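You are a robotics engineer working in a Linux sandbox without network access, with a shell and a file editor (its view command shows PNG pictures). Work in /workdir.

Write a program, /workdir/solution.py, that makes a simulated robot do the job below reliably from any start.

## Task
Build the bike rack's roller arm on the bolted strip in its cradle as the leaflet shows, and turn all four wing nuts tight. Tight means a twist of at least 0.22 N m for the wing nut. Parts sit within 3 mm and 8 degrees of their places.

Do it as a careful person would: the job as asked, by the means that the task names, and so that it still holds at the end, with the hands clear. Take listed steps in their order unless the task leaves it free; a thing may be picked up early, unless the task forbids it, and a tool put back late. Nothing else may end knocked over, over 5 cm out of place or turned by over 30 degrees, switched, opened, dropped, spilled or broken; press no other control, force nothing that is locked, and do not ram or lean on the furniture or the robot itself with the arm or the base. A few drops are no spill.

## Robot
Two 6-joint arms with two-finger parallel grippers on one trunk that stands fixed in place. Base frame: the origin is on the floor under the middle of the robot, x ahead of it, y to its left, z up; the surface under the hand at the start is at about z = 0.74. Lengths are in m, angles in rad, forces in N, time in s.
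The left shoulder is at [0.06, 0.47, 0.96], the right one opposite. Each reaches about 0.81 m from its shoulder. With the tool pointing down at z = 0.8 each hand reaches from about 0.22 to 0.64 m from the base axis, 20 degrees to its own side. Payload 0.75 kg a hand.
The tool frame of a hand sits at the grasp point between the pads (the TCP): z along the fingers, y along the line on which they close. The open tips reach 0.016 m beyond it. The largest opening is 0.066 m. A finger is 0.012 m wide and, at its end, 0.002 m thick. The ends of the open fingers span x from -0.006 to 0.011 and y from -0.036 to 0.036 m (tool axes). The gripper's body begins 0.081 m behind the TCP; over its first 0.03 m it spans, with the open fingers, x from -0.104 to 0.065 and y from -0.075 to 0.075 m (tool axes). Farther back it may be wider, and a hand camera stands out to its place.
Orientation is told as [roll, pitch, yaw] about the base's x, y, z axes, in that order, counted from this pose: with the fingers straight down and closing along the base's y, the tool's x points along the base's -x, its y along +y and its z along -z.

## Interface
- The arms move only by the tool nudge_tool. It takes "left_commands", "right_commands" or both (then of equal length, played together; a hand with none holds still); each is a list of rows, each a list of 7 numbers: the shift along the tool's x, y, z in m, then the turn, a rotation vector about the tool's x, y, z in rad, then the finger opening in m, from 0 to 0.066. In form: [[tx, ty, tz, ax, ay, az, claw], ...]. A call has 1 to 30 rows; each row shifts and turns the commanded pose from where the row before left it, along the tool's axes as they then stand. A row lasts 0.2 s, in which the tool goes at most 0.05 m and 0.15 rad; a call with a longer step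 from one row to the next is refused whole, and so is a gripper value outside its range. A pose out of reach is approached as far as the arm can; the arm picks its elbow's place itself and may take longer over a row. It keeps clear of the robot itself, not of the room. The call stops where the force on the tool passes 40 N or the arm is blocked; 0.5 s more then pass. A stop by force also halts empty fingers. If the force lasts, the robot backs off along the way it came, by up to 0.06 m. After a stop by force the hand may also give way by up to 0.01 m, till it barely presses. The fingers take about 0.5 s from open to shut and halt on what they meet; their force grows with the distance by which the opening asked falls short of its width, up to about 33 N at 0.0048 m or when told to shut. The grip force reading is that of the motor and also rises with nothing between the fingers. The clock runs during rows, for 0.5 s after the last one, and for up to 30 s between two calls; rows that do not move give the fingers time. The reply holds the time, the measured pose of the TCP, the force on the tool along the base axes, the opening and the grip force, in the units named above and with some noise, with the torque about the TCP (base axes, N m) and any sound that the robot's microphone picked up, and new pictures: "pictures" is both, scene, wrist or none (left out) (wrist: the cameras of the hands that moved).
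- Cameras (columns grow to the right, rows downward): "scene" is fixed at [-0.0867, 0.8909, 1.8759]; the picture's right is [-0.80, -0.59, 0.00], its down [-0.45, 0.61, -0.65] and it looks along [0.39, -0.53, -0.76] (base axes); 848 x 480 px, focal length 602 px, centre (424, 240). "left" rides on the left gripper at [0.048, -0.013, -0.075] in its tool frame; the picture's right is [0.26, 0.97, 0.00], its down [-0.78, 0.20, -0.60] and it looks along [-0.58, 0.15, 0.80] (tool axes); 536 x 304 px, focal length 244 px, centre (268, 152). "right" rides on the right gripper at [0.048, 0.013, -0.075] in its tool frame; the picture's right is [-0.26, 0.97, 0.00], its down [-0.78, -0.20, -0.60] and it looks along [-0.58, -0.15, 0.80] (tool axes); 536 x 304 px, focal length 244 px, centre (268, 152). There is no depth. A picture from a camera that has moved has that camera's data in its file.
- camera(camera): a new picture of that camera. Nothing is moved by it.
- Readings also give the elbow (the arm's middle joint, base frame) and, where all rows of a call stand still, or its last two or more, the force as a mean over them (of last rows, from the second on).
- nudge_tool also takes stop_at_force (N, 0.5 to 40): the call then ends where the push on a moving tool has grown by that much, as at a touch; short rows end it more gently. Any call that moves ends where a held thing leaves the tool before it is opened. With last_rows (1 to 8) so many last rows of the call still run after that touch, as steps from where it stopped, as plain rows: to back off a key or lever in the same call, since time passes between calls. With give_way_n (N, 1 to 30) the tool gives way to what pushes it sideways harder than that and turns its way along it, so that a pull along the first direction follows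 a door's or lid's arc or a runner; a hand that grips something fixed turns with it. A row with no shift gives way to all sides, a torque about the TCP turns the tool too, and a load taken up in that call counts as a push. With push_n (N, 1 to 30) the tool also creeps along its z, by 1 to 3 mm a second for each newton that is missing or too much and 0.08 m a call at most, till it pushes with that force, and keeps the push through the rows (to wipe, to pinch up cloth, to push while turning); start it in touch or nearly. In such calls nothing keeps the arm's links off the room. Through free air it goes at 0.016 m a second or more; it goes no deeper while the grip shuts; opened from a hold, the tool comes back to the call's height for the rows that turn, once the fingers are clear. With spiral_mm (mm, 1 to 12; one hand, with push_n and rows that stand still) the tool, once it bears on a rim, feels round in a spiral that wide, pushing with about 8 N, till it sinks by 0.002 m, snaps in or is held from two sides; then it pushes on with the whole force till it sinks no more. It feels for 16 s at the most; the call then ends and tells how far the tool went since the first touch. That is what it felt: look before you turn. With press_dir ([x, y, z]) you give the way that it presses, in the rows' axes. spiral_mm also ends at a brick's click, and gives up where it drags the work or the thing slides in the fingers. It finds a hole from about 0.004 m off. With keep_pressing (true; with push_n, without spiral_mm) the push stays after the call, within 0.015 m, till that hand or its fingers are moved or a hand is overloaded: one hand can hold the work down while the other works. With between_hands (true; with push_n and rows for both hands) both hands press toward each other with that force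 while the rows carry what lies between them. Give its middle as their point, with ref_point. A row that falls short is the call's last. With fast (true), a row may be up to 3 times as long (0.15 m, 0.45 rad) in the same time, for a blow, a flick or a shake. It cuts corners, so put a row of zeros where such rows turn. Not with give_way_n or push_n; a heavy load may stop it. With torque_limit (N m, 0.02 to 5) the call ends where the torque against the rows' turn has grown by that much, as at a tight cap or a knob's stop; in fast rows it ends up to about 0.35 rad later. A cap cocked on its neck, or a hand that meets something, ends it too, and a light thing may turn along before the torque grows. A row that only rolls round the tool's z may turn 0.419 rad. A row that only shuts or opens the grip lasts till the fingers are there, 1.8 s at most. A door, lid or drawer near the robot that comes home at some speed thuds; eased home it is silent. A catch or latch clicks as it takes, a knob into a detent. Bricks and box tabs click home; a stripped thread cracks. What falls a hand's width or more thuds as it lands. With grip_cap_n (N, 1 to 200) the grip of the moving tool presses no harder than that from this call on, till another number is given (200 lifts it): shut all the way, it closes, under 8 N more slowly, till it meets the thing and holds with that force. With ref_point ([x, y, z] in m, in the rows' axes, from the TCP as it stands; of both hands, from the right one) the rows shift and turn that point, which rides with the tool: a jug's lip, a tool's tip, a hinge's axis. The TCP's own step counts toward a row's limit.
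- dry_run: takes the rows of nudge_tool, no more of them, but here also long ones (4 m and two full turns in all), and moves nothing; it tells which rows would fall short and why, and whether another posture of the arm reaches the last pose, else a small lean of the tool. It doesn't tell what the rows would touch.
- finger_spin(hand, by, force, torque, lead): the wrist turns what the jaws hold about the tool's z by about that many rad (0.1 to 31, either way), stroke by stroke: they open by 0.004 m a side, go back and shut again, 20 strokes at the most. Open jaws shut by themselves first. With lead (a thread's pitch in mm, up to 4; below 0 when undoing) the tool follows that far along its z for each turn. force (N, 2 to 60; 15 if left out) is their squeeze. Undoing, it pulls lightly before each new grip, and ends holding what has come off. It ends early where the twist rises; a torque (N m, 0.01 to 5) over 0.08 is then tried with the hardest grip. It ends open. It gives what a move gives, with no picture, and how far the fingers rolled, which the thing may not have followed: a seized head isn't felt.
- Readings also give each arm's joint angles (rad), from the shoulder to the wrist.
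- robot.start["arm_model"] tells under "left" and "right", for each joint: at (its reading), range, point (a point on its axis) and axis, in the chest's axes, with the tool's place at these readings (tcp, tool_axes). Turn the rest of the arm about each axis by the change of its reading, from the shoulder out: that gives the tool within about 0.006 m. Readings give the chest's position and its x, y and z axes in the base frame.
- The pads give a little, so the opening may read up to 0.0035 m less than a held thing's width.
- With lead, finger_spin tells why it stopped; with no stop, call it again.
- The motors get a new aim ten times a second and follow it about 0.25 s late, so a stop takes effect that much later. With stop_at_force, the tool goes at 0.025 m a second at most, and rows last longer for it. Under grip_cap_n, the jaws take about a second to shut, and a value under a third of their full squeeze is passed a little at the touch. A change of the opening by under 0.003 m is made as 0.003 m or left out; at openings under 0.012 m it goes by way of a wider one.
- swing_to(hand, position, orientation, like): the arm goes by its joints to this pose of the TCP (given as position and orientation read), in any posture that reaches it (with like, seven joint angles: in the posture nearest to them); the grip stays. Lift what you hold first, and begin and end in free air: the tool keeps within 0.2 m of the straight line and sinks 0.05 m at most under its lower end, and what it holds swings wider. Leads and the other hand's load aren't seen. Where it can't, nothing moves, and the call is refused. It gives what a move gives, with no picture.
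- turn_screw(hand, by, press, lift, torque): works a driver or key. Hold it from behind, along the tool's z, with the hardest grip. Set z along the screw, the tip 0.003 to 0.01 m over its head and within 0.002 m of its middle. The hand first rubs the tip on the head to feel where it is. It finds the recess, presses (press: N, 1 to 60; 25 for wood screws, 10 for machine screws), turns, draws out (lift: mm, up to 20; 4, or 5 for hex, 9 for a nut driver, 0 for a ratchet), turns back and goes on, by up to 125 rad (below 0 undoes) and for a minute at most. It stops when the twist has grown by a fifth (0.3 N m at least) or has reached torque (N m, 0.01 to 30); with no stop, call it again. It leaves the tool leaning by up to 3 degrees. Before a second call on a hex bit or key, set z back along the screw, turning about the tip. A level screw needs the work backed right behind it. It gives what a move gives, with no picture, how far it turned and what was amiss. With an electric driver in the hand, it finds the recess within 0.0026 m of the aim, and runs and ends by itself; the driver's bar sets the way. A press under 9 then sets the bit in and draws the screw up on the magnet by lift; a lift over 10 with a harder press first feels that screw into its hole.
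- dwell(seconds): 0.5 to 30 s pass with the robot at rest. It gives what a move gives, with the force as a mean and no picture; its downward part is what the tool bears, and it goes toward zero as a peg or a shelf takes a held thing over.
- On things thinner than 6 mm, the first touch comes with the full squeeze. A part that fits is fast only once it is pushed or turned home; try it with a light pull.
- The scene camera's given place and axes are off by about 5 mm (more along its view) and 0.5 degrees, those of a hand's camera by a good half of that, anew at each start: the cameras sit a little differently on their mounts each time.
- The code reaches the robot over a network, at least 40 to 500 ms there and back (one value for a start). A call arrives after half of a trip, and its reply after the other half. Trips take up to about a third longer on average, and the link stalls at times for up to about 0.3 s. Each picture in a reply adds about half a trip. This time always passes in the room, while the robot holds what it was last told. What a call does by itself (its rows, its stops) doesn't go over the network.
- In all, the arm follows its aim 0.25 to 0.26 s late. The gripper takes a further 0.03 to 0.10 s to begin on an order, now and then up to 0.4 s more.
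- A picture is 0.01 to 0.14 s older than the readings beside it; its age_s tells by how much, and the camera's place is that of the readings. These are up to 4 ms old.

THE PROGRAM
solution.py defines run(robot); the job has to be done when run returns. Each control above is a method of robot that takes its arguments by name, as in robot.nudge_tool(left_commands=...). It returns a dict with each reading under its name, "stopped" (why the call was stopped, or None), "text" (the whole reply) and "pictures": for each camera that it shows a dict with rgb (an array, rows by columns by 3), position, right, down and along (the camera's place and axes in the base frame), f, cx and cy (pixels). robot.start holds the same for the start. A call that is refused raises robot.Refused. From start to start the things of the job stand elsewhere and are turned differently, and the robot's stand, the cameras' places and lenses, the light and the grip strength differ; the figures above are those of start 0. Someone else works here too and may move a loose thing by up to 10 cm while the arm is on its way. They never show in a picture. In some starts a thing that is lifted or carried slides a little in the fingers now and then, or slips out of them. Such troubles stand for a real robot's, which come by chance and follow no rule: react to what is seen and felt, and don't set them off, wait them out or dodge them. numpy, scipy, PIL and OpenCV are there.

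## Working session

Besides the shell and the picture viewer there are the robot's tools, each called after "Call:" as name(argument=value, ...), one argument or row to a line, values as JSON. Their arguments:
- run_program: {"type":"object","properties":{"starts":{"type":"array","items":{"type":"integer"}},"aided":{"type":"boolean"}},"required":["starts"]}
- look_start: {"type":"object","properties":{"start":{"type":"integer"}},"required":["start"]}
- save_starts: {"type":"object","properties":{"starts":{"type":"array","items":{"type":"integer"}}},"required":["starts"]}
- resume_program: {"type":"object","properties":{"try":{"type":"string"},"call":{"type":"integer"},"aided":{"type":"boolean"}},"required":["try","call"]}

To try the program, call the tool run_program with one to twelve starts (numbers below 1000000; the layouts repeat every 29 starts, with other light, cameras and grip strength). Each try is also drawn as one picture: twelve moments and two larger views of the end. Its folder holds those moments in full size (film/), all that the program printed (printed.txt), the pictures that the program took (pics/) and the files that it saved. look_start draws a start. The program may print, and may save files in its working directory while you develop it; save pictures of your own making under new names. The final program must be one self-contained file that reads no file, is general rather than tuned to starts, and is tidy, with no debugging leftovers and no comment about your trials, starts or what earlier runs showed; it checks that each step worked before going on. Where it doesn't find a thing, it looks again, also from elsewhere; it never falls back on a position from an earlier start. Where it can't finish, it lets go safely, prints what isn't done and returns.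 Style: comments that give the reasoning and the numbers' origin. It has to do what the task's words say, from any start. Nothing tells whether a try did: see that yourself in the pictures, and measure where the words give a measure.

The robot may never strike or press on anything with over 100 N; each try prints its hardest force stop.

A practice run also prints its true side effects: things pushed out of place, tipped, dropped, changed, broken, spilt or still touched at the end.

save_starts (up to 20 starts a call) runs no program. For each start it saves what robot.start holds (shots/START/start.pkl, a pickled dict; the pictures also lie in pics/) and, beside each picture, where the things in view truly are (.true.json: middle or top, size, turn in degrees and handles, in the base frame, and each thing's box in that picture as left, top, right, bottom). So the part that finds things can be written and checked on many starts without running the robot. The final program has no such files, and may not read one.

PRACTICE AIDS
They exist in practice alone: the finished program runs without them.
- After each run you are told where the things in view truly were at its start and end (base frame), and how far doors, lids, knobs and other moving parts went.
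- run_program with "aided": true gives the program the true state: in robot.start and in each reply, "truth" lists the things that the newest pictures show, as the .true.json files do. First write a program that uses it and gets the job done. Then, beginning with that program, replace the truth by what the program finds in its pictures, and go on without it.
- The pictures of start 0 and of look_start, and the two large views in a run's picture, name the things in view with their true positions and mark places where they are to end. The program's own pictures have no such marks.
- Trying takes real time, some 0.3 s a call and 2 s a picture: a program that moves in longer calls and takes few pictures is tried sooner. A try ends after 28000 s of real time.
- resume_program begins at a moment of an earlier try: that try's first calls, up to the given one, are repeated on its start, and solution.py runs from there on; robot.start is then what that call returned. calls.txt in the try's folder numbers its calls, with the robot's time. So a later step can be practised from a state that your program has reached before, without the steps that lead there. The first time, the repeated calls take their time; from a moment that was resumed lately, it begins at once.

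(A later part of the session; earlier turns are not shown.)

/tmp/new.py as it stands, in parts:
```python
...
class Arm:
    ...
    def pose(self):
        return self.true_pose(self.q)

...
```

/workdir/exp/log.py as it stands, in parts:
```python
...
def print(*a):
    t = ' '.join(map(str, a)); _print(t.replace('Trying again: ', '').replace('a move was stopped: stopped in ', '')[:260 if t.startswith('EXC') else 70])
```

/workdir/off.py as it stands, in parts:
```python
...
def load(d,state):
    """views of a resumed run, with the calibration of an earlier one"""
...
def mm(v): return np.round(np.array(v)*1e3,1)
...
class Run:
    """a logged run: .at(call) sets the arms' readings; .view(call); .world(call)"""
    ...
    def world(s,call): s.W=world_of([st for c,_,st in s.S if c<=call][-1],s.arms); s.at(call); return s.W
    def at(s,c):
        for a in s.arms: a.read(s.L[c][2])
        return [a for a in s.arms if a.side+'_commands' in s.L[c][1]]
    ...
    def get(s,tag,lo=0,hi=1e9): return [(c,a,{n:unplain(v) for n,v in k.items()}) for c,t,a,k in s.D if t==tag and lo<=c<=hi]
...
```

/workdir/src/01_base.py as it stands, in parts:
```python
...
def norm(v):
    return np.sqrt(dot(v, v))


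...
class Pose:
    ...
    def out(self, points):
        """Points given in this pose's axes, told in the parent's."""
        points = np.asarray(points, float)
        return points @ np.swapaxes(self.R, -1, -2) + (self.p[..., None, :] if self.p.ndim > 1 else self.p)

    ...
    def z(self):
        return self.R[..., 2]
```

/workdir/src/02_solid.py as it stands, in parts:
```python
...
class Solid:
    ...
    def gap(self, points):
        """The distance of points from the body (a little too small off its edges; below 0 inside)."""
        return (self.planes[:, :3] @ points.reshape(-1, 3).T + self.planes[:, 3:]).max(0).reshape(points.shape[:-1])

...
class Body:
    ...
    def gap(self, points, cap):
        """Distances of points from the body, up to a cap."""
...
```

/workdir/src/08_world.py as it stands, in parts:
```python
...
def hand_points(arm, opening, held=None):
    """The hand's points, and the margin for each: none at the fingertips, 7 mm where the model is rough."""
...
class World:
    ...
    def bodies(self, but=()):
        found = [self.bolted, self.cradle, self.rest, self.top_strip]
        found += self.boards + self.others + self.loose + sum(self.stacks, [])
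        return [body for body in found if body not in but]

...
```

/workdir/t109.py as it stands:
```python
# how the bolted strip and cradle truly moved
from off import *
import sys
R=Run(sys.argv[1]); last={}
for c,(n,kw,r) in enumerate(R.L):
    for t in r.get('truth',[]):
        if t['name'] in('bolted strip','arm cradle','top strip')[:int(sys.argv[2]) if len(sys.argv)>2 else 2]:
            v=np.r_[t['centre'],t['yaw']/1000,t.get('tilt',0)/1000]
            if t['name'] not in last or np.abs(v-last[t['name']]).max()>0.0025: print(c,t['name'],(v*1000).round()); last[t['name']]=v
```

```bash
cd /workdir; sed -n 80,120p off.py; cat > t110.py <<'E'
from off import *
R=Run('043_start113')
for c in range(734,748):
    n,kw,rep=R.L[c]
    R.at(c)
    a=R.arms[1]
    rows=kw.get('right_commands')
    print(c,n,{k:v for k,v in kw.items() if 'commands' not in k},len(rows) if rows else None, 'open',rows[-1][6] if rows else None,'w',rep.get('right_width'),'F',rep.get('right_force'),'p',mm(a.pose.p),rep.get('stopped'))
E
python3 t110.py; python3 t109.py 043_start113 | tail -20
```

```text
        for a in s.arms: a.read(s.L[c][2])
        return [a for a in s.arms if a.side+'_commands' in s.L[c][1]]
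    def view(s,c,side=None):
        s.at(c); P=s.L[c][2]['pictures']; side=side or [k for k in P if k!='scene'][0]; v=View(s.arms[side=='right'],P[side]); v.truth=s.L[c][2].get('truth'); v.call=c; return v
    def get(s,tag,lo=0,hi=1e9): return [(c,a,{n:unplain(v) for n,v in k.items()}) for c,t,a,k in s.D if t==tag and lo<=c<=hi]
    def trace(s,lo,hi,ref):
        for c in range(lo,hi+1):
            for a in s.at(c): print(c,a.side[0],mm(a.pose.p-ref),'F',a.force,'T',a.torque,'w',mm(a.width),len(s.L[c][1][a.side+'_commands']),s.L[c][2]['stopped'] or '')
def unplain(v):
    if isinstance(v,(tuple,list)) and len(v)==3 and isinstance(v[0],str) and v[0]=='pose': return Pose(v[1],v[2])
    return [unplain(x) for x in v] if isinstance(v,list) else v
734 nudge_tool {} 1 open 0.0 w 0.0369 F [-8.0, -4.3, 0.1] p [ 511.9 -178.4  913. ] None
735 nudge_tool {} 1 open 0.0 w 0.0369 F [-8.7, -3.5, 0.2] p [ 512.9 -176.3  910.6] None
736 nudge_tool {} 7 open 0.0 w 0.0367 F [-1.2, -1.7, 6.7] p [ 513.3 -176.6  904.1] None
737 nudge_tool {'pictures': 'wrist'} 1 open 0.0 w 0.0367 F [-0.9, -0.5, 7.4] p [ 513.4 -176.6  904. ] None
738 nudge_tool {} 3 open 0.0 w 0.0141 F [3.6, 1.8, 2.1] p [ 514.4 -176.9  896.7] stopped in row 3 (right hand): the held thing left the tool; the commanded pose is now the measured one
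739 nudge_tool {} 5 open 0.0 w 0.0141 F [3.1, 1.5, 1.6] p [ 514.4 -176.9  896.7] None
740 nudge_tool {} 1 open 0.0 w 0.0139 F [4.2, 3.0, -11.2] p [ 510.7 -176.4  901.1] None
741 nudge_tool {} 1 open 0.0 w 0.0139 F [3.5, 3.3, -10.7] p [ 509.1 -175.   911. ] None
742 nudge_tool {} 2 open 0.0 w 0.0139 F [2.9, 2.6, -10.7] p [ 509.1 -175.4  943.2] None
743 nudge_tool {} 30 open 0.0 w 0.0139 F [-3.2, -4.7, 0.2] p [ 416.2 -172.6  925.1] None
744 nudge_tool {} 7 open 0.0 w 0.0139 F [-3.6, -5.0, -0.6] p [ 406.2 -174.7  940.9] None
745 nudge_tool {} 5 open 0.0 w 0.0139 F [-0.2, 0.5, 2.4] p [ 400.5 -172.4  824.9] None
746 nudge_tool {} 1 open 0.0 w 0.0139 F [-4.0, -4.1, 3.1] p [ 399.7 -174.7  795.1] None
747 nudge_tool {'pictures': 'wrist'} 1 open 0.0 w 0.0139 F [-4.4, -4.1, 3.3] p [ 399.9 -174.4  794.7] None
0 bolted strip [520.  80. 823. -90.   0.]
64 arm cradle [520.  80. 760. -90.   0.]
741 bolted strip [517.  80. 830. -90.   2.]
742 bolted strip [517.  74. 845. -91.   6.]
743 bolted strip [522.  71. 830. -91.   5.]
788 bolted strip [519.  71. 831. -90.   2.]
802 bolted strip [521.  70. 836. -90.   0.]
811 bolted strip [518.  62. 836. -90.   0.]
812 bolted strip [519.  59. 835. -90.   0.]
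821 bolted strip [521.  59. 836. -90.   3.]
823 bolted strip [517.  59. 835. -89.   0.]
```

```bash
cd /workdir; cat src/13_nuts.py; sed -n 1,54p src/09_plan.py; cat src/08_world.py
```

```text
# ---------------------------------------------------------------- turning the wing nuts

# The fingers stand to both sides of the hub like a fork, and push the wings round with their edges. Nothing is
# squeezed, so the hand may lean and be off the bolt's axis by some millimetres.
FORK = 0.027            # while it comes down
NARROW_FORK = 0.021     # while it turns: a wing's tip could slip past the wide one
SLACK = 0.72            # from its middle position, the fork turns this far before it meets the wings
PITCH = 0.00125
TRAVEL = 0.0075         # from the thread's start down to the strip: six turns
LIFT = 0.028            # this far back, the fingertips are clear of the wings
# The torque reading includes up to 0.1 N m of the wrist's friction, so this leaves about twice the 0.22 N m asked for.
TIGHT = 0.55
NUT_ORDER = (0, 3, 1, 2)    # the ends first, so that the strip is held level


def fork_axis(world, index):
    """The arm that reaches a nut with the least lean, and the direction of its fingers."""
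    point = world.bolt(index).p + 0.02 * UP
    for lean in np.arange(0, 0.7, 0.02):
        for arm in sorted(world.arms, key=lambda arm: norm(arm.shoulder - point)):
            z = turn(lean * np.cross(unit((point - arm.shoulder) * [1, 1, 0]), UP)) @ -UP
            motors = arm.motors_for(backed(Pose(point, axes(z, [0, 1, 0])), [0, LIFT]))
            if joint_room(motors * [1, 1, 1, 1, 1, 0]).min() > 0.02:        # the spin is chosen later
                return arm, z
    raise Trouble("a bolt is out of reach")


def fork_pose(arm, nut, z):
    """The tool's pose astride a nut, with the wrist wound back as far as it goes."""
    # The lower fingertip stays 4 mm or more over the nut's foot,
    # and the tool's axis meets the nut's half way up the wings.
    tips = max(0.008, 0.004 + 0.016 * norm(z[:2]))
    place = nut.pose.out(NUT_FOOT) + 0.013 * UP + ((0.013 - tips) / -z[2] - 0.016) * z
    tools = Pose(place, axes(z, np.outer([1, -1], np.cross(z, nut.pose.R[:, 1]))))
    spin = arm.motors_for(tools)[:, 5]
    return tools[np.where(spin > JOINT_LOW[5], spin, np.inf).argmin()]


def gap_under(pose):
    """How high over the top strip a nut's foot is."""
    return pose.out(NUT_FOOT)[2] - BUILT_TOP


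def spin_rows(arm, angle, step):
    count = int(abs(angle) / step) + 1
    return [[0, 0, 0, 0, 0, angle / count, arm.opening]] * count


class NutFitter(StripFitter):
    def see_nut(self, index, views):
        """Finds how the nut on a bolt is turned and where it is, and tells how surely. Its height takes two views
        to tell and is unsure even then, so the search for it starts half way to what the turns made give."""
        nut = self.world.stacks[index][-1]
        guess = upright(nut.pose).shifted((max(TRAVEL - nut.turns * PITCH, 0) - gap_under(nut.pose)) / 2 * UP)
        height, lean = 0.002 if len(views) > 1 else 0.0003, 0.12 if nut.turns < 1 else 0.03
        score, pose = self.fit_nut(index, guess, views, height, lean)
        nut.pose = pose.shifted((np.clip(gap_under(pose), 0, TRAVEL + 0.0015) - gap_under(pose)) * UP)
        return score

    def astride(self, arm, z, index):
        """Sets the fork on a nut, with one look before the wrist winds back and one after."""
        hands, nut = Hands(arm), self.world.stacks[index][-1]

        def wind_back():
            angle = arm.motors_for(fork_pose(arm, nut, z))[5] - arm.q[5]
            if abs(angle) > 0.2:
                self.rise(arm, nut.pose.p[2] + NUT.length / 2 + 0.006)
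                arm.send(spin_rows(arm, angle, 0.4))

        above = backed(fork_pose(arm, nut, z), LIFT)
        if norm(above.p - arm.pose.p) > 0.008 or angle_between(z, arm.pose.z) > 0.1:
            self.world.go(arm, above.turned(2.4 * z))
        if arm.opening != FORK:
            hands.grip(FORK)
        views = [look(arm)]
        self.see_nut(index, views)
        wind_back()
        if self.see_nut(index, views + [look(arm)]) < (0.5 if nut.turns < 2 else 0.45):
            raise Trouble("the wing nut is not to be seen on its bolt")
        wind_back()
        tool = fork_pose(arm, nut, z)
        hands.line([backed(tool, 0.008)], 0.01)
        hands.line([tool], 0.004)
        dbg("astride", off=tool.into(arm.pose.p), spin=arm.q[5])

    @staticmethod
    def note_turn(nut, angle):
        turns = max(angle, 0) / (2 * np.pi)
        nut.turns += turns
        nut.pose = nut.pose.turned(-2 * np.pi * turns * UP).shifted(-turns * PITCH * UP)

    def stroke(self, arm, nut, slowly):
        """Turns the fork to the wrist's end. Tells whether the nut held it up before."""
        start = arm.q[5]
        rows = spin_rows(arm, JOINT_HIGH[5] - start, 0.05 if slowly else 0.4)
        stopped = arm.send(rows, may_stop=True, torque_limit=0.15)
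        dbg("stroke", spin=[start, arm.q[5]], torque=arm.motor_torques()[5], stopped=(stopped or "")[:20])
        self.note_turn(nut, arm.q[5] - start - SLACK)
        return bool(stopped)

    def pull_tight(self, arm, nut):
        """Turns on in steps that can't overshoot: a seated nut takes up to 6 N m per rad. Tells whether the torque was
        reached. A fork that bears on one wing only walks off the nut, and has to be set anew."""
        start, place = arm.q[5], arm.pose.p
        for _ in range(50):
            missing = TIGHT + arm.motor_torques()[5]
            dbg("pull", spin=100 * arm.q[5], torque=TIGHT - missing, width=arm.width, drift=norm(arm.pose.p - place))
            if missing < 0 or arm.q[5] > JOINT_HIGH[5] + 0.08 or norm(arm.pose.p - place) > 0.004:
                break
            arm.send(spin_rows(arm, (missing + 0.1) / 6, 0.4) + arm.still(2), may_stop=True)
        self.note_turn(nut, arm.q[5] - start - 0.15)
        return missing < 0

    def tighten(self, index):
        """Runs the nut on a bolt down, half a turn to a stroke, and pulls it tight."""
        nut, (arm, z) = self.world.stacks[index][-1], fork_axis(self.world, index)
        hands = Hands(arm)
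        self.make_way(arm)
        for _ in range(30):
            self.astride(arm, z, index)
            gap = gap_under(nut.pose)
            # A stop takes effect 0.25 s late, so the last two turns are slow.
            hands.grip(NARROW_FORK)
            held_up = self.stroke(arm, nut, nut.turns > 4 or gap < 0.002)
            # A nut that binds while it is still high is cocked on the thread, and is turned back a little.
            cocked = held_up and nut.turns < 3 and gap > 0.004
            tight = held_up and not cocked and self.pull_tight(arm, nut)
            arm.opening = FORK
            back = min(2 * SLACK + 0.5 if cocked else 0.35, arm.q[5] - JOINT_LOW[5])
            arm.send(spin_rows(arm, -back, 0.25), may_stop=True)
            hands.line([backed(arm.pose, LIFT)], 0.012)
            if tight:
                return
        raise Trouble("the wing nut does not run down")

    def fasten(self, index):
        """Sees to it that a bolt has its nut, and that this is tight."""
        world, stack = self.world, self.world.stacks[index]
        for attempt in range(4):
            if stack[-1].kind is not NUT:
                self.bring(NUT, index)
            try:
                return self.tighten(index)
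            except Trouble as trouble:
                print(f"Trying again: {trouble}.")
                dbg("trouble", str(trouble))
                self.rise(fork_axis(world, index)[0], BOLT_TIP + 0.03)
                # Only a nut that has not taken the thread yet can have fallen off.
                if stack[-1].turns < 2:
                    turns = stack.pop().turns
                    if self.seek_on_bolt(NUT, index):
                        stack[-1].turns = turns
                elif attempt:
                    self.find_cradle()
        raise Trouble(f"the wing nut on bolt {index + 1} could not be tightened")

    def recheck(self):
        """Tightening one nut may draw the strip down from under another.
        So they are tried in turn, until none has given way since."""
        waiting = list(NUT_ORDER[-2::-1])
        for _ in range(12):
            index = waiting.pop(0)
            before = self.world.stacks[index][-1].turns
            self.fasten(index)
            given = 2 * np.pi * (self.world.stacks[index][-1].turns - before)
            dbg("given", index, angle=100 * given)
            if given > 0.5:
                waiting += [other for other in NUT_ORDER if other != index and other not in waiting]
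            if not waiting:
                return
        raise Trouble("the wing nuts keep giving way")


# ---------------------------------------------------------------- choosing grasps

PAD_X = 0.003           # the middle of the fingertips, along the tool's x
NO_WAY = np.inf         # the cost of what can't be done
PUT_DOWN = 1.2          # the cost of putting a part down on the way; a grasp without any drawback costs 0
RESCUE = 4.5            # the cost of pinching a nut by one wing, which takes two more moves
DRAG = 8.0              # the cost of dragging a part to where it can be taken
WING_WIDTH = 0.01
YAWS = about(2, np.arange(12) * np.pi / 6)


def opening_for(width):
    return min(width + 0.012, OPEN)


def lean_of(poses):
    return angle_between(poses.z, -UP)


def pad_margin(points):
    """How far inside a fingertip's outline points of the tool's axes lie."""
    x, back = points[..., 0], 0.0157 - points[..., 2]
    return np.min([back, 0.008 + 0.2 * back - x, x + 0.0016 + 0.36 * back], 0)


def wing_cost(grasps):
    """The more of both wing tips the pads cover, the firmer a nut sits in them."""
    tips = [[x, way * 0.0193, z] for way in (1, -1) for x in (-0.001, 0.001) for z in np.linspace(0.002, 0.008, 5)]
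    covered = ramp(pad_margin(grasps.inv().out(tips)), -0.0005, 0.002).reshape(-1, 2, 10).mean(2).min(1)
    return np.where(covered > 0.3, 2 * (1 - covered) ** 2 + 0.5 * np.abs(grasps.R[:, 0, 1]), NO_WAY)


def reach_cost(arm, poses, rise):
    """What it costs an arm to work at these poses and to rise from them:
    nothing while its joints are well inside their limits."""
    low, high = (arm.inverse(poses.shifted(height * UP)) - arm.error[:6] for height in (0, rise))
    room = np.minimum(joint_room(low), joint_room(high) + 0.08)
    smooth = np.abs(high - low)[..., 3] < 0.9
    return np.where((room > 0.02) & smooth, 4 * np.maximum(0.22 - room, 0), NO_WAY)


def table_cost(arm, tools):
    """The same for poses near the table, where upright fingers that close level are best."""
    cost = reach_cost(arm, tools, 0.1) + 0.8 * lean_of(tools) ** 2 + 2 * tools.R[..., 2, 1] ** 2
    return np.where(arm.room(backed(tools, 0.045)) > 0, cost, NO_WAY)


def resting(kind, foot, turned):
    """The pose of a part with these axes that touches a level surface, its middle over a point of it."""
    return Pose(foot - (kind.shape.corners @ turned[2]).min() * UP, turned)




# ---------------------------------------------------------------- the world and moves through it

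def hand_skin():
    """Points all over one finger (shut, on the +y side) and over the rest of the left hand, in the tool's axes."""
    blade, knuckle = (Solid(hull) for hull in finger_hulls(0)[:2])
    fine, coarse = blade.skin(0.0035), blade.skin(0.008)
    finger = np.vstack([fine[fine[:, 2] > -0.008], coarse[coarse[:, 2] <= -0.008], knuckle.skin(0.011)])
    rail = box((-0.026, 0.026), (-0.075, 0.075), (-0.1, -0.079))
    bracket = box((-0.106, -0.028), (-0.024, 0.024), (-0.135, -0.095))
    camera = box((0.026, 0.065), (-0.025, -0.001), (-0.095, -0.068))
    body = np.vstack([solid.skin(0.011) for solid in (rail, bracket, camera)]
                     + [prism(0.042, -0.23, -0.11, 12).skin(0.025)])
    return finger, body


FINGER_SKIN, PALM_SKIN = hand_skin()
SAFE_HEIGHT = 0.915         # above this, nothing but the leaflet is in the way


def hand_points(arm, opening, held=None):
    """The hand's points, and the margin for each: none at the fingertips, 7 mm where the model is rough."""
    finger = FINGER_SKIN + [0, opening / 2, 0]
    points = np.vstack([finger, finger * [1, -1, 1], PALM_SKIN * [1, arm.sign, 1]])
    margin = np.interp(points[:, 2], [-0.08, -0.04, 0.005], [0.007, 0.004, 0.0])
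    if held is None:
        return points, margin
    return np.vstack([points, held.pose.out(held.kind.skin)]), np.r_[margin, np.zeros(len(held.kind.skin))]


@functools.cache
def fingers_shape(width):
    return Shape([Solid(hull) for hull in finger_hulls(width)], spacing=1)


def backed(pose, distance):
    """A tool pose drawn back along its fingers."""
    return pose.shifted(-np.asarray(distance)[..., None] * pose.z)


def parking(arm):
    """Out of the other arm's way, near its own shoulder."""
    return Pose((0.25, 0.45 * arm.sign, 1.05), TOOL_DOWN)


class World:
    """What is known to stand where."""

    def __init__(self, arms, bench):
        self.arms, self.bench = arms, bench
        self.bolted = Body(BOLTED_SHAPE, bench.frame(CRADLE))
        self.cradle = Body(CRADLE_SHAPE, bench.frame(CRADLE))
        self.rest = Body(REST_SHAPE, bench.frame(SPARE))
        self.top_strip = Body(STRIP_SHAPE, bench.frame(SPARE).shifted([0, 0, 0.7685]))
        self.boards = [Body(shape, bench.frame(board)) for shape, board in zip(BOARD_SHAPES, (LEFT_BOARD, RIGHT_BOARD))]
        self.others = [Body(STAND_SHAPE, Pose())]
        self.loose = []
        self.stacks = [[] for _ in BOLT_Y]
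        self.strip_on = False

    def bodies(self, but=()):
        found = [self.bolted, self.cradle, self.rest, self.top_strip]
        found += self.boards + self.others + self.loose + sum(self.stacks, [])
        return [body for body in found if body not in but]

    def bolt(self, index):
        """The pose of a bolt's top."""
        return self.bolted.pose @ Pose((0, BOLT_Y[index], BOLT_TOP))

    def move_cradle(self, shift, yaw, pivot):
        """Notes that the cradle has moved, with all that it carries."""
        for body in [self.bolted, self.cradle] + sum(self.stacks, []) + [self.top_strip] * self.strip_on:
            body.pose = body.pose.turned(yaw * UP, pivot).shifted(shift * [1, 1, 0])

    def note_bolt(self, index, point):
        """Follows the loose cradle where a bolt is seen farther off than the arms' errors explain.
        A push on an end bolt swings it about its other end."""
        known = self.bolt(index).p
        if norm((point - known)[:2]) > 0.004:
            swing = (known - point)[0] / (2 * BOLT_Y[index]) if index in STRIP_ENDS else 0
            self.move_cradle(point - known, swing, known)

    def seat(self, index, kind):
        """The height at which the next part's underside comes to rest.
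        A nut first rests on the thread's start, 7 mm under the tip."""
        return BOLT_TIP - 0.007 if kind is NUT else STRIP_TOP + sum(part.kind.length for part in self.stacks[index])

    def shelves(self):
        """The flat tops that a dropped part may land on, besides the table and the boards:
        each a body and one of its solids."""
        tops = [self.bolted, self.top_strip] + [stack[-1] for stack in self.stacks if stack and not self.strip_on]
        return ([(body, body.shape.solids[0]) for body in tops]
                + [(self.cradle, solid) for solid in self.cradle.shape.solids])

    def on_shelf(self, points):
        return self.floor(points) > BOARD_TOP + 0.001

    def floor(self, points):
        """The height of the table, board or shelf under points. One that is over 15 mm above a point does not count."""
        height, (x, y) = np.full(points.shape[:-1], TABLE), points.reshape(-1, 3).T[:2]
        low, high = (x.min(initial=9), y.min(initial=9)), (x.max(initial=-9), y.max(initial=-9))
        for body, solid in [(board, board.shape.solids[0]) for board in self.boards] + self.shelves():
            corners = body.pose.out(solid.corners)
            top = corners[:, 2].max()
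            if (low < corners.max(0)[:2]).all() and (high > corners.min(0)[:2]).all():
                over = solid.gap(body.pose.into(points * [1, 1, 0] + corners[:, 2].mean() * UP)) < 0
                height = np.maximum(height, top * (over & (points[..., 2] > top - 0.015)))
        return height

    def on_floor(self, tools, opening):
        """Tool poses raised until no fingertip is in the floor under it, and by how much."""
        tips = tools.out([[x, way * (opening / 2 + y), 0.016]
                          for x in (-0.0016, 0.008) for y in (0, 0.0028) for way in (1, -1)])
        rise = np.maximum((self.floor(tips) - tips[..., 2]).max(-1), 0)
        return tools.shifted(rise[..., None] * UP), rise

    def free_spots(self, room):
        """Points of the table in front of the cradle with this much room round them."""
        points = self.cradle.pose.out([[x, y, TABLE] for x in (-0.11, -0.16) for y in np.arange(-0.3, 0.31, 0.05)])
        return points[np.min([body.gap(points + 0.005 * UP, 0.1) for body in self.bodies()], 0) > room]

    def clearance(self, arm, poses, opening, held=None, but=(), also=(), cap=0.03):
        """For each tool pose, the least distance between the hand (with what it holds) and anything else."""
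        points, margin = hand_points(arm, opening, held)
        flat = poses.out(points).reshape(-1, 3)
        gap = np.minimum(flat[:, 2] - TABLE, cap)
        for body in self.bodies(but) + list(also):
            gap = np.minimum(gap, body.gap(flat, cap))
        return (gap.reshape(-1, len(points)) - margin).min(1)

    def is_clear(self, arm, path):
        """Whether a path of motor angles keeps 15 mm from everything, or at least draws away from tight ends."""
        fine = np.vstack([np.linspace(a, b, 3, endpoint=False) for a, b in zip(path[:-1], path[1:])] + [path[-1:]])
        poses = arm.true_pose(fine)
        gaps = self.clearance(arm, poses, arm.width, arm.held,
                              also=[Body(HAND_BULK, other.pose) for other in self.arms if other is not arm])
        gone = np.r_[0, np.cumsum(norm(np.diff(poses.p, axis=0)))]
        wanted = np.minimum(np.minimum(gaps[0] + 0.2 * gone, gaps[-1] + 0.2 * (gone[-1] - gone)), 0.015)
        return (gaps > wanted - 0.002).all()

    def raised(self, arm, pose, height):
        """The motor angles along the straight way up from a pose, until the whole hand is at this height."""
        rise = max(height - pose.out(hand_points(arm, arm.width, arm.held)[0])[:, 2].min(), 0)
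        heights = np.linspace(0, rise, int(rise / 0.025) + 2)
        return np.clip(arm.motors_for(pose.shifted(heights[:, None] * UP)), JOINT_LOW - 0.04, JOINT_HIGH + 0.04)

    def way(self, arm, goal):
        """The legs of the lowest clear way to a pose: directly, or up, across and down."""
        direct = arm.joint_path(arm.q, arm.motors_for(goal))
        if self.is_clear(arm, np.vstack([arm.q, direct])):
            return [direct]
        for height, pull in [(0.81, 0), (0.85, 0)] + [(SAFE_HEIGHT, pull) for pull in np.arange(0, 0.91, 0.15)]:
            up, down = self.raised(arm, arm.pose, height), self.raised(arm, goal, height)[::-1]
            # Leaning the shoulder back lifts the hand; the bend fades out toward both ends.
            across = np.linspace(up[-1], down[0], len(arm.joint_path(up[-1], down[0])) + 1 + int(20 * pull))
            bend = pull * np.sin(np.linspace(0, np.pi, len(across))) ** 0.7
            across[:, 1] = np.maximum(across[:, 1] - bend, JOINT_LOW[1])
            if self.is_clear(arm, across):
                return [leg[1:] for leg in (up, across, down) if np.abs(leg[-1] - leg[0]).max() > 1e-3]
        raise Trouble("no clear way for the arm")

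    def go(self, arm, goal):
        """Takes the tool to a pose. A long leg may end a centimetre off,
        so the last step starts from fresh readings."""
        *legs, last = self.way(arm, goal)
        for leg in filter(len, legs + [last[:-1], last[-1:]]):
            arm.follow(leg)
        dbg("arrived", off=arm.pose.p - goal.p)

    def park(self, arm):
        if norm(arm.pose.p - parking(arm).p) > 0.04:
            self.go(arm, parking(arm))
```

```bash
cd /workdir; grep -n "^EMPTY" src/*.py; cat > t111.py <<'E'
import pickle,glob,sys
for d in sorted(glob.glob('runs/04*')+glob.glob('runs/03[4-9]*')):
    try: L=pickle.load(open(d+'/log.pkl','rb'))
    except Exception as e: continue
    for c,(n,kw,rep) in enumerate(L):
        s=rep.get('stopped') or ''
        if 'left the tool' in s or 'force' in s and 'torque' not in s:
            side='right' if 'right hand' in s or 'left_commands' not in kw else 'left'
            p=L[c-1][2]
            print(d[5:],c,side,p.get(side+'_width'),rep[side+'_width'],L[min(c+1,len(L)-1)][2].get(side+'_width'),rep[side+'_position'],rep[side+'_force'],s[20:70])
E
python3 t111.py
```

```text
src/01_base.py:23:EMPTY = 0.0008                              # shut fingers read less than this with nothing between them
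037_start36 25 right 0.0372 0.0205 0.0146 [0.3592, 0.0234, 0.7601] [0.9, 2.2, -0.1] ght hand): the held thing left the tool; the comma
039_start39 357 right 0.0104 0.0 0.012 [0.3647, -0.1973, 0.7945] [1.8, 1.8, 0.1] ight hand): the held thing left the tool; the comm
040_start58 498 right 0.0372 0.0144 0.013 [0.3597, 0.0443, 0.7662] [-0.1, 0.2, -0.2] ght hand): the held thing left the tool; the comma
040_start58 503 right 0.0126 0.0 0.012 [0.3695, 0.0076, 0.8116] [0.0, 1.5, 0.6] ght hand): the held thing left the tool; the comma
040_start58 746 left 0.0364 0.0 0.012 [0.3588, -0.0597, 0.8505] [-1.5, 2.7, 0.3] ft hand): the held thing left the tool; the comman
040_start58 1271 right 0.0104 0.0 0.012 [0.378, -0.0247, 0.7914] [1.8, 2.3, -0.7] ght hand): the held thing left the tool; the comma
040_start59 895 left 0.0506 0.0288 0.0406 [0.3425, 0.4676, 0.7666] [-1.3, 0.2, 2.3] ft hand): the held thing left the tool; the comman
040_start60 842 left 0.0382 0.0184 0.0 [0.3494, 0.528, 0.7774] [1.7, 0.8, 1.0] ft hand): the held thing left the tool; the comman
040_start60 872 left 0.0104 0.0 0.0121 [0.3278, 0.4287, 0.8349] [0.9, -0.3, 0.1] ft hand): the held thing left the tool; the comman
040_start60 1130 left 0.0 0.0004 0.0122 [0.3637, 0.5346, 0.7794] [0.0, 1.3, 1.8] ft hand): the force on the tool passed its limit a
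040_start62 1103 right 0.0371 0.0 0.0119 [0.371, -0.131, 0.7787] [-3.0, -2.3, 0.7] ght hand): the held thing left the tool; the comma
040_start62 1311 left 0.0227 0.0199 0.0199 [0.5147, 0.0552, 0.8895] [3.0, -3.6, -0.4] ft hand): the held thing left the tool; the comman
040_start64 671 left 0.0215 0.0192 0.0264 [0.4698, 0.2226, 0.8887] [0.3, -1.0, 0.1] ft hand): the held thing left the tool; the comman
040_start66 258 right 0.0478 0.0 0.0121 [0.5197, -0.4116, 0.9395] [0.1, -0.2, -0.1] ght hand): the held thing left the tool; the comma
040_start66 555 left 0.0364 0.0133 0.0 [0.3983, 0.3592, 0.78] [-3.9, 1.0, 0.1] ft hand): the held thing left the tool; the comman
040_start69 1075 right 0.0366 0.0155 0.0 [0.358, -0.1723, 0.7677] [-0.9, -0.8, -0.9] ght hand): the held thing left the tool; the comma
040_start69 1268 right 0.0218 0.0204 0.0207 [0.5157, -0.0668, 0.8875] [-1.3, -1.6, -2.2] ght hand): the held thing left the tool; the comma
040_start69 1271 right 0.0218 0.0178 0.0215 [0.5158, -0.0659, 0.8879] [3.4, 3.5, -0.8] ght hand): the held thing left the tool; the comma
043_start112 927 left 0.0334 0.0106 0.0 [0.4116, 0.2243, 0.8345] [0.8, -0.1, -0.3] ft hand): the held thing left the tool; the comman
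043_start113 738 right 0.0367 0.0141 0.0141 [0.5236, -0.1757, 0.9062] [3.6, 1.8, 2.1] ght hand): the held thing left the tool; the comma
043_start114 470 right 0.0513 0.0 0.0119 [0.476, -0.3521, 0.7638] [-0.2, -0.9, 1.7] ght hand): the held thing left the tool; the comma
043_start114 703 right 0.0508 0.0124 0.0246 [0.4635, -0.2782, 0.7635] [-2.3, -3.0, 0.8] ght hand): the held thing left the tool; the comma
043_start115 699 right 0.0376 0.0139 0.0139 [0.5127, -0.3163, 0.8902] [4.3, 0.8, -0.2] ght hand): the held thing left the tool; the comma
043_start115 1554 right 0.0231 0.0183 0.0211 [0.5186, -0.0746, 0.8857] [4.6, 2.4, 3.1] ght hand): the held thing left the tool; the comma
043_start115 1600 right 0.0215 0.0181 0.0217 [0.5185, -0.1444, 0.8936] [5.5, 2.9, 2.4] ght hand): the held thing left the tool; the comma
043_start116 719 left 0.051 0.0158 0.0278 [0.3635, 0.6064, 0.7571] [1.0, 1.6, 0.2] ft hand): the held thing left the tool; the comman
043_start118 379 left 0.0342 0.0 0.012 [0.5601, 0.2805, 0.9052] [4.7, -2.2, 1.3] ft hand): the held thing left the tool; the comman
043_start119 531 left 0.0375 0.0025 0.0025 [0.5095, 0.2785, 0.8984] [-0.7, 2.9, 2.3] ft hand): the held thing left the tool; the comman
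043_start119 539 left 0.0025 0.0025 0.0025 [0.4332, 0.244, 0.8287] [-3.7, 0.0, 4.8] ft hand): the force on the tool passed its limit a
043_start119 731 right 0.0369 0.0139 0.0 [0.3685, -0.2107, 0.7754] [2.5, 2.2, -1.4] ght hand): the held thing left the tool; the comma
043_start119 1229 left 0.0214 0.022 0.0189 [0.5172, 0.2787, 0.8917] [-2.4, 0.4, -0.5] ft hand): the held thing left the tool; the comman
043_start119 1230 left 0.022 0.0189 0.0186 [0.5188, 0.2797, 0.8918] [5.2, -3.5, 2.0] ft hand): the held thing left the tool; the comman
043_start120 697 left 0.0381 0.0232 0.0 [0.5601, 0.2767, 0.9302] [2.2, 0.5, 1.8] eft hand): the held thing left the tool; the comma
043_start120 1017 left 0.0381 0.0171 0.0 [0.4331, 0.2396, 0.8387] [-0.7, 0.2, 0.5] eft hand): the held thing left the tool; the comma
043_start122 217 right 0.0332 0.0 0.012 [0.5149, -0.2849, 0.9244] [-1.6, -0.3, -0.5] ght hand): the held thing left the tool; the comma
043_start122 591 right 0.037 0.0195 0.0 [0.3605, -0.4624, 0.8914] [-3.6, -0.5, -0.5] ght hand): the held thing left the tool; the comma
043_start122 829 left 0.0221 0.0199 0.0269 [0.4701, 0.2216, 0.8886] [0.9, -2.2, -1.0] ft hand): the held thing left the tool; the comman
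043_start122 894 right 0.0367 0.0141 0.0141 [0.4699, -0.2452, 0.9053] [-1.2, 0.0, 1.7] ght hand): the held thing left the tool; the comma
043_start122 1464 right 0.0361 0.0027 0.0029 [0.3111, -0.219, 0.7627] [0.2, -0.7, 0.2] ght hand): the held thing left the tool; the comma
043_start122 1700 right 0.0212 0.0189 0.0271 [0.4704, -0.2592, 0.8887] [2.1, -0.3, 0.9] ght hand): the held thing left the tool; the comma
043_start123 710 left 0.0367 0.0022 0.0 [0.3326, 0.4792, 0.8164] [-2.2, 0.0, -0.5] ft hand): the held thing left the tool; the comman
043_start123 742 left 0.036 0.0047 0.0 [0.3753, -0.0038, 0.8761] [-1.4, -0.8, -0.4] eft hand): the held thing left the tool; the comma
043_start123 1306 left 0.0367 0.0 0.0119 [0.3155, 0.1397, 0.8027] [0.9, 0.0, -0.9] ft hand): the held thing left the tool; the comman
```

```bash
cd /workdir; cat > t110.py <<'E'
from off import *
for name,c0,side in (('043_start115',699,1),('043_start122',894,1),('043_start119',531,0)):
  R=Run(name); print(name)
  for c in range(c0-3,c0+11):
    n,kw,rep=R.L[c]
    R.at(c)
    a=R.arms[side]
    rows=kw.get(a.side+'_commands')
    T=[(t['name'][:6],mm(t['centre']).astype(int).tolist()) for t in rep.get('truth',[]) if t['name']=='wing nut' and norm(np.array(t['centre'])-a.pose.p)<0.06]
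    print(c,len(rows) if rows else None, 'o',rows[-1][6] if rows else None,'w',a.width,'F',a.force,'p',mm(a.pose.p),'pic' if kw.get('pictures') else '',(rep.get('stopped') or '')[30:60],T)
  for c,t,a,k in R.D:
    if c0-4<=c<=c0+11: print('   ',c,t,a,{n:(mm(v) if isinstance(v,(float,np.ndarray)) else '') for n,v in k.items()})
E
python3 t110.py
```

```text
043_start115
696 1 o 0.0 w 0.0376 F [-6.8 -1.3  3.6] p [ 520.2 -311.3  909.8]   [('wing n', [521, -309, 895])]
697 1 o 0.0 w 0.0376 F [-1.2  0.2  2.5] p [ 520.6 -311.3  909.3]   [('wing n', [521, -310, 894])]
698 1 o 0.0 w 0.0376 F [ 0.3 -0.1  4.2] p [ 520.6 -312.8  908.7]   [('wing n', [521, -310, 894])]
699 7 o 0.0 w 0.0139 F [ 4.3  0.8 -0.2] p [ 517.5 -314.7  893.1]   the held thing left the tool; [('wing n', [520, -312, 887])]
700 5 o 0.0 w 0.0139 F [3.1 0.9 1.3] p [ 517.5 -314.7  893. ]   [('wing n', [520, -312, 887])]
701 1 o 0.0 w 0.0139 F [  1.8   0.7 -11. ] p [ 514.1 -313.7  897.4]   [('wing n', [516, -311, 892])]
702 1 o 0.0 w 0.0139 F [  1.7   1.8 -10.6] p [ 511.9 -312.2  908. ]   [('wing n', [514, -309, 902])]
703 2 o 0.0 w 0.0139 F [  2.    1.6 -11.6] p [ 510.9 -312.   936.4]   [('wing n', [513, -308, 930])]
704 30 o 0.0 w 0.0139 F [-5.  -4.8 -1. ] p [ 394.6 -192.5  919.6]   [('wing n', [391, -202, 911])]
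705 9 o 0.0 w 0.0139 F [-4.7 -8.3 -0.7] p [ 366.2 -165.1  935. ]   [('wing n', [369, -174, 929])]
706 5 o 0.0 w 0.0139 F [0.5 1.6 2.5] p [ 358.9 -160.6  822. ]   [('wing n', [362, -170, 816])]
707 1 o 0.0 w 0.0139 F [1.6 1.2 2.8] p [ 358.4 -161.4  793.2]   [('wing n', [361, -170, 787])]
708 1 o 0.0 w 0.0139 F [-0.1  0.4  2.5] p [ 358.  -161.6  792. ] pic  [('wing n', [361, -170, 786])]
709 2 o 0.0 w 0.0139 F [0.1 1.7 2.9] p [ 356.  -160.6  778. ]   [('wing n', [359, -170, 772])]
    695 held ['wing nut'] {'share': np.float64(466.6), 'count': '', 'was': '', 'now': ''}
    695 second [] {'share': '', 'off': ''}
    698 before [] {'off': array([[ 1.1, -0.1, 18.1]])}
    699 trouble ['a move was stopped: stopped in row 7 (right hand): the held thing left the tool; the commanded pose is now the measured one'] {}
    707 arrived [] {'off': array([1.1, 0.5, 0.5])}
    708 held ['wing nut'] {'share': np.float64(454.6), 'count': '', 'was': '', 'now': ''}
043_start122
891 1 o 0.0 w 0.0367 F [-0.3  0.   2.6] p [ 462.2 -261.3  914.8]   [('wing n', [470, -262, 902])]
892 1 o 0.0 w 0.0367 F [1.2 0.9 1.8] p [ 462.2 -261.3  914.6] pic  [('wing n', [470, -262, 901])]
893 1 o 0.0 w 0.0367 F [-2.1 -1.3  2.2] p [ 462.8 -261.   909.4]   [('wing n', [471, -262, 896])]
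894 7 o 0.0 w 0.0141 F [-1.2  0.   1.7] p [ 464.1 -260.2  900.4]   the held thing left the tool; [('wing n', [466, -259, 889])]
895 5 o 0.0 w 0.0141 F [-0.2 -0.7  0.7] p [ 464.  -260.3  900.3]   [('wing n', [466, -259, 889])]
896 2 o 0.0 w 0.0139 F [ 1.2 -0.4 -5.6] p [ 462.7 -260.3  916.1]   [('wing n', [464, -259, 904])]
897 1 o 0.0 w 0.0139 F [ 0.9  0.4 -4.8] p [ 462.4 -259.7  940.4]   [('wing n', [464, -258, 929])]
898 4 o 0.0 w 0.0139 F [-3.8 -6.8 -1.5] p [ 354.3 -167.2  942.2]   [('wing n', [357, -165, 931])]
899 5 o 0.0 w 0.0139 F [-0.9  0.9  2.3] p [ 354.4 -168.1  818. ]   [('wing n', [357, -165, 807])]
900 1 o 0.0 w 0.0139 F [0.2 1.  2.4] p [ 354.2 -167.3  796.1]   [('wing n', [356, -164, 785])]
901 1 o 0.0 w 0.0139 F [0.  1.2 3. ] p [ 354.  -167.3  795.7] pic  [('wing n', [356, -164, 784])]
902 3 o 0.0 w 0.0139 F [0.7 0.9 3.7] p [ 352.8 -165.8  779.1]   [('wing n', [355, -162, 768])]
903 1 o 0.0 w 0.0139 F [0.  2.  3.6] p [ 352.2 -167.8  774.5]   [('wing n', [354, -164, 763])]
904 1 o 0.0 w 0.0139 F [-3.7 -6.3  2.3] p [ 352.2 -168.1  769. ]   [('wing n', [354, -165, 758])]
    892 held ['wing nut'] {'share': np.float64(603.3), 'count': '', 'was': '', 'now': ''}
    892 second [] {'share': '', 'off': ''}
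    893 before [] {'off': array([[ 0.2, -0.6, 16.4]])}
    894 trouble ['a move was stopped: stopped in row 6 (right hand): the held thing left the tool; the commanded pose is now the measured one'] {}
    900 arrived [] {'off': array([ 1.3, -0.1,  1.3])}
    901 held ['wing nut'] {'share': np.float64(304.9), 'count': '', 'was': '', 'now': ''}
    901 held ['wing nut'] {'share': np.float64(285.9), 'count': '', 'was': '', 'now': ''}
043_start119
528 1 o 0.0 w 0.0375 F [-0.1  0.3  4. ] p [507.  271.8 914.9]   [('wing n', [519, 271, 901])]
529 1 o 0.0 w 0.0375 F [-1.8  0.2  2.6] p [506.9 272.1 913.8] pic  [('wing n', [519, 271, 900])]
530 1 o 0.0 w 0.0375 F [0.8 0.  2.9] p [507.2 272.  910.4]   [('wing n', [519, 271, 897])]
531 7 o 0.0 w 0.0025 F [-0.7  2.9  2.3] p [508.4 274.6 899.1]  the held thing left the tool;  [('wing n', [531, 274, 888])]
532 5 o 0.0 w 0.0025 F [-0.1  2.  -0.2] p [508.2 274.4 899.2]   [('wing n', [531, 274, 888])]
533 1 o 0.0 w 0.0025 F [ 3.3  0.3 -9.8] p [504.6 274.3 900.3]   [('wing n', [527, 273, 890])]
534 1 o 0.0 w 0.0025 F [  2.8  -1.  -11.6] p [501.9 270.7 912. ]   [('wing n', [525, 270, 901])]
535 2 o 0.0 w 0.0028 F [  3.2  -3.1 -13.7] p [497.9 265.1 936.8]   [('wing n', [521, 263, 926])]
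536 30 o 0.0 w 0.0025 F [ 6.3 -3.8 -3.6] p [421.7 266.1 922.4]   [('wing n', [407, 253, 912])]
537 10 o 0.0 w 0.0025 F [ 6.7 -2.5 -2.2] p [412.4 243.7 950.1]   [('wing n', [414, 220, 952])]
538 5 o 0.0 w 0.0025 F [-5.7  5.2 18.8] p [415.3 241.5 830. ]   [('wing n', [415, 218, 831])]
539 1 o 0.0 w 0.0025 F [-3.7  0.   4.8] p [427.7 243.6 825.1]  the force on the tool passed i [('wing n', [427, 220, 826])]
540 5 o 0.0 w 0.0025 F [-2.6  0.5  4.2] p [427.  242.9 825.9]   [('wing n', [426, 220, 827])]
541 1 o 0.0 w 0.0025 F [-0.7 -1.4 -5.4] p [427.1 244.2 838.3]   [('wing n', [427, 221, 839])]
    529 held ['wing nut'] {'share': np.float64(623.5), 'count': '', 'was': '', 'now': ''}
    529 second [] {'share': '', 'off': ''}
    530 before [] {'off': array([[ 0.5,  1. , 17.9]])}
    531 trouble ['a move was stopped: stopped in row 7 (left hand): the held thing left the tool; the commanded pose is now the measured one'] {}
    539 trouble ['a move was stopped: stopped in row 1 (left hand): the force on the tool passed its limit at 46 N (the readings are from after the stop); the commanded pose is now the measured one'] {}
```

```bash
cd /workdir; cat > t112.py <<'E'
from off import *
R=Run('043_start119'); W=R.world(531); a=R.arms[0]
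for c in range(536,552):
    R.at(c)
    pts,mar=hand_points(a,a.width)
    P=a.pose.out(pts)
    g=[(round(float(b.gap(P,0.05).min())*1e3,1),i) for i,b in enumerate(W.bodies())]
    gm,i=min(g); b=W.bodies()[i]; k=b.gap(P,0.05).argmin()
    print(c,mm(a.pose.p),'z',a.pose.z.round(2),'x',a.pose.R[:,0].round(2),'q',a.q.round(2),'F',a.force,gm,i,mm(pts[k]),mm(P[k]))
for c,t,aa,k in R.D:
    if 531<=c<=560: print('   ',c,t,aa,{n:(mm(v) if isinstance(v,(float,np.ndarray)) else '') for n,v in k.items()})
E
python3 t112.py; python3 t109.py 043_start119
```

```text
536 [421.7 266.1 922.4] z [ 0.08 -0.41 -0.91] x [-0.92 -0.38  0.09] q [-0.33  0.15  1.92 -0.52  0.91 -0.45] F [ 6.3 -3.8 -3.6] 50.0 0 [-9.4  3.5 -5.5] [428.6 274.9 925.1]
537 [412.4 243.7 950.1] z [ 0.03 -0.66 -0.75] x [ 0.01 -0.75  0.66] q [-0.25  0.14  1.95 -0.88  1.   -1.36] F [ 6.7 -2.5 -2.2] 50.0 0 [-9.4  3.5 -5.5] [408.7 254.4 947.9]
538 [415.3 241.5 830. ] z [ 0.02 -0.65 -0.76] x [-0.04 -0.76  0.65] q [-0.26  0.41  2.04 -1.12  0.79 -0.94] F [-5.7  5.2 18.8] 13.5 3 [-26. -75. -79.] [489.6 311.4 876.3]
539 [427.7 243.6 825.1] z [ 0.07 -0.65 -0.75] x [-0.14 -0.75  0.64] q [-0.25  0.43  2.03 -1.17  0.75 -0.8 ] F [-3.7  0.   4.8] 12.7 3 [-26. -75. -79.] [499.7 310.6 878.7]
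540 [427.  242.9 825.9] z [ 0.07 -0.65 -0.75] x [-0.14 -0.75  0.64] q [-0.25  0.42  2.03 -1.16  0.75 -0.8 ] F [-2.6  0.5  4.2] 11.7 3 [-26. -75. -79.] [499.2 309.6 879.5]
541 [427.1 244.2 838.3] z [ 0.08 -0.65 -0.76] x [-0.11 -0.76  0.64] q [-0.26  0.39  2.03 -1.13  0.76 -0.88] F [-0.7 -1.4 -5.4] 20.0 3 [-26.  -58.9 -79. ] [482.3 313.3 889. ]
542 [426.1 244.3 875.9] z [ 0.07 -0.65 -0.76] x [-0.1  -0.76  0.64] q [-0.25  0.29  2.01 -1.03  0.82 -1.02] F [ 0.1 -0.2 -5.2] 44.5 3 [-33.  -31.2 -70. ] [455.5 313.8 911.6]
543 [411.4 243.  875.3] z [ 0.01 -0.65 -0.76] x [-0.   -0.76  0.65] q [-0.26  0.29  2.02 -0.99  0.87 -1.16] F [ 7.6 -1.7 -4.7] 43.0 0 [-15.6 -75.  -79. ] [485.8 306.2 926. ]
544 [407.2 243.5 815.9] z [-0.01 -0.64 -0.77] x [-0.   -0.77  0.64] q [-0.26  0.44  2.05 -1.11  0.79 -0.97] F [ 1.3 -0.1  3. ] 17.1 3 [-15.6 -75.  -89.5] [482.9 312.5 874.1]
545 [408.2 243.6 794. ] z [-0.   -0.64 -0.77] x [ 0.   -0.77  0.64] q [-0.26  0.5   2.05 -1.16  0.76 -0.9 ] F [-4.1  2.3  3.3] 16.3 3 [  15.6  -75.  -100. ] [483.7 295.6 880.4]
546 [408.7 243.6 793.8] z [-0.   -0.64 -0.77] x [ 0.   -0.77  0.64] q [-0.26  0.5   2.05 -1.17  0.76 -0.9 ] F [-5.   1.5  3.1] 16.2 3 [  15.6  -75.  -100. ] [483.9 295.8 880.3]
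547 [409.7 241.5 777.6] z [ 0.   -0.65 -0.76] x [-0.   -0.76  0.65] q [-0.26  0.55  2.04 -1.23  0.74 -0.82] F [-4.4  2.2  4. ] 15.4 3 [ -5.2 -75.  -89.5] [484.6 303.4 842.6]
548 [409.7 241.5 772. ] z [-0.   -0.65 -0.76] x [-0.   -0.76  0.65] q [-0.26  0.57  2.04 -1.23  0.74 -0.8 ] F [-4.9  1.9  4.1] 15.0 3 [   0.  -75. -100.] [485.  305.9 848.2]
549 [411.7 242.5 769.7] z [ 0.01 -0.64 -0.77] x [-0.01 -0.77  0.64] q [-0.26  0.57  2.04 -1.24  0.73 -0.8 ] F [0.3 0.1 2.2] 14.1 3 [  5.2 -75.  -89.5] [486.  296.1 842.5]
550 [409.9 243.4 763.4] z [ 0.   -0.64 -0.77] x [-0.   -0.77  0.64] q [-0.26  0.59  2.04 -1.25  0.73 -0.78] F [-3.9  1.3  3.9] 13.5 4 [-106.   24.  -95.] [386.1 385.7 768.5]
551 [409.9 243.4 763.4] z [-0.   -0.64 -0.77] x [-0.01 -0.77  0.64] q [-0.26  0.59  2.03 -1.25  0.73 -0.78] F [-0.2 -0.3  0.3] 13.3 4 [-106.   24.  -95.] [386.6 385.8 768.3]
    531 trouble ['a move was stopped: stopped in row 7 (left hand): the held thing left the tool; the commanded pose is now the measured one'] {}
    539 trouble ['a move was stopped: stopped in row 1 (left hand): the force on the tool passed its limit at 46 N (the readings are from after the stop); the commanded pose is now the measured one'] {}
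    545 arrived [] {'off': array([-1.4,  0.9, -0.4])}
    546 held ['wing nut'] {'share': np.float64(159.8), 'count': '', 'was': '', 'now': ''}
    546 held ['wing nut'] {'share': np.float64(168.2), 'count': '', 'was': '', 'now': ''}
    554 recognise ['wing nut'] {'scores': '', 'shares': '', 'was': '', 'now': ''}
    554 move ['wing nut', 0, 'left'] {'cost': np.float64(1917.7), 'at': '', 'stop': '', 'tool': ''}
    559 arrived [] {'off': array([0.6, 0.5, 0.3])}
    560 recognise ['wing nut'] {'scores': '', 'shares': '', 'was': '', 'now': ''}
0 bolted strip [520.  30. 823. -90.   0.]
375 arm cradle [520.  30. 760. -90.   0.]
537 bolted strip [511.  56. 830. -89.   5.]
542 bolted strip [516.  54. 831. -90.   3.]
768 arm cradle [516.  41. 760. -89.   0.]
1097 bolted strip [518.  40. 829. -90.   2.]
1251 bolted strip [519.  40. 823. -90.   0.]
1784 bolted strip [521.  40. 824. -90.   3.]
1785 bolted strip [518.  40. 823. -90.   0.]
1804 bolted strip [521.  40. 824. -90.   2.]
1805 bolted strip [518.  40. 823. -90.   0.]
```

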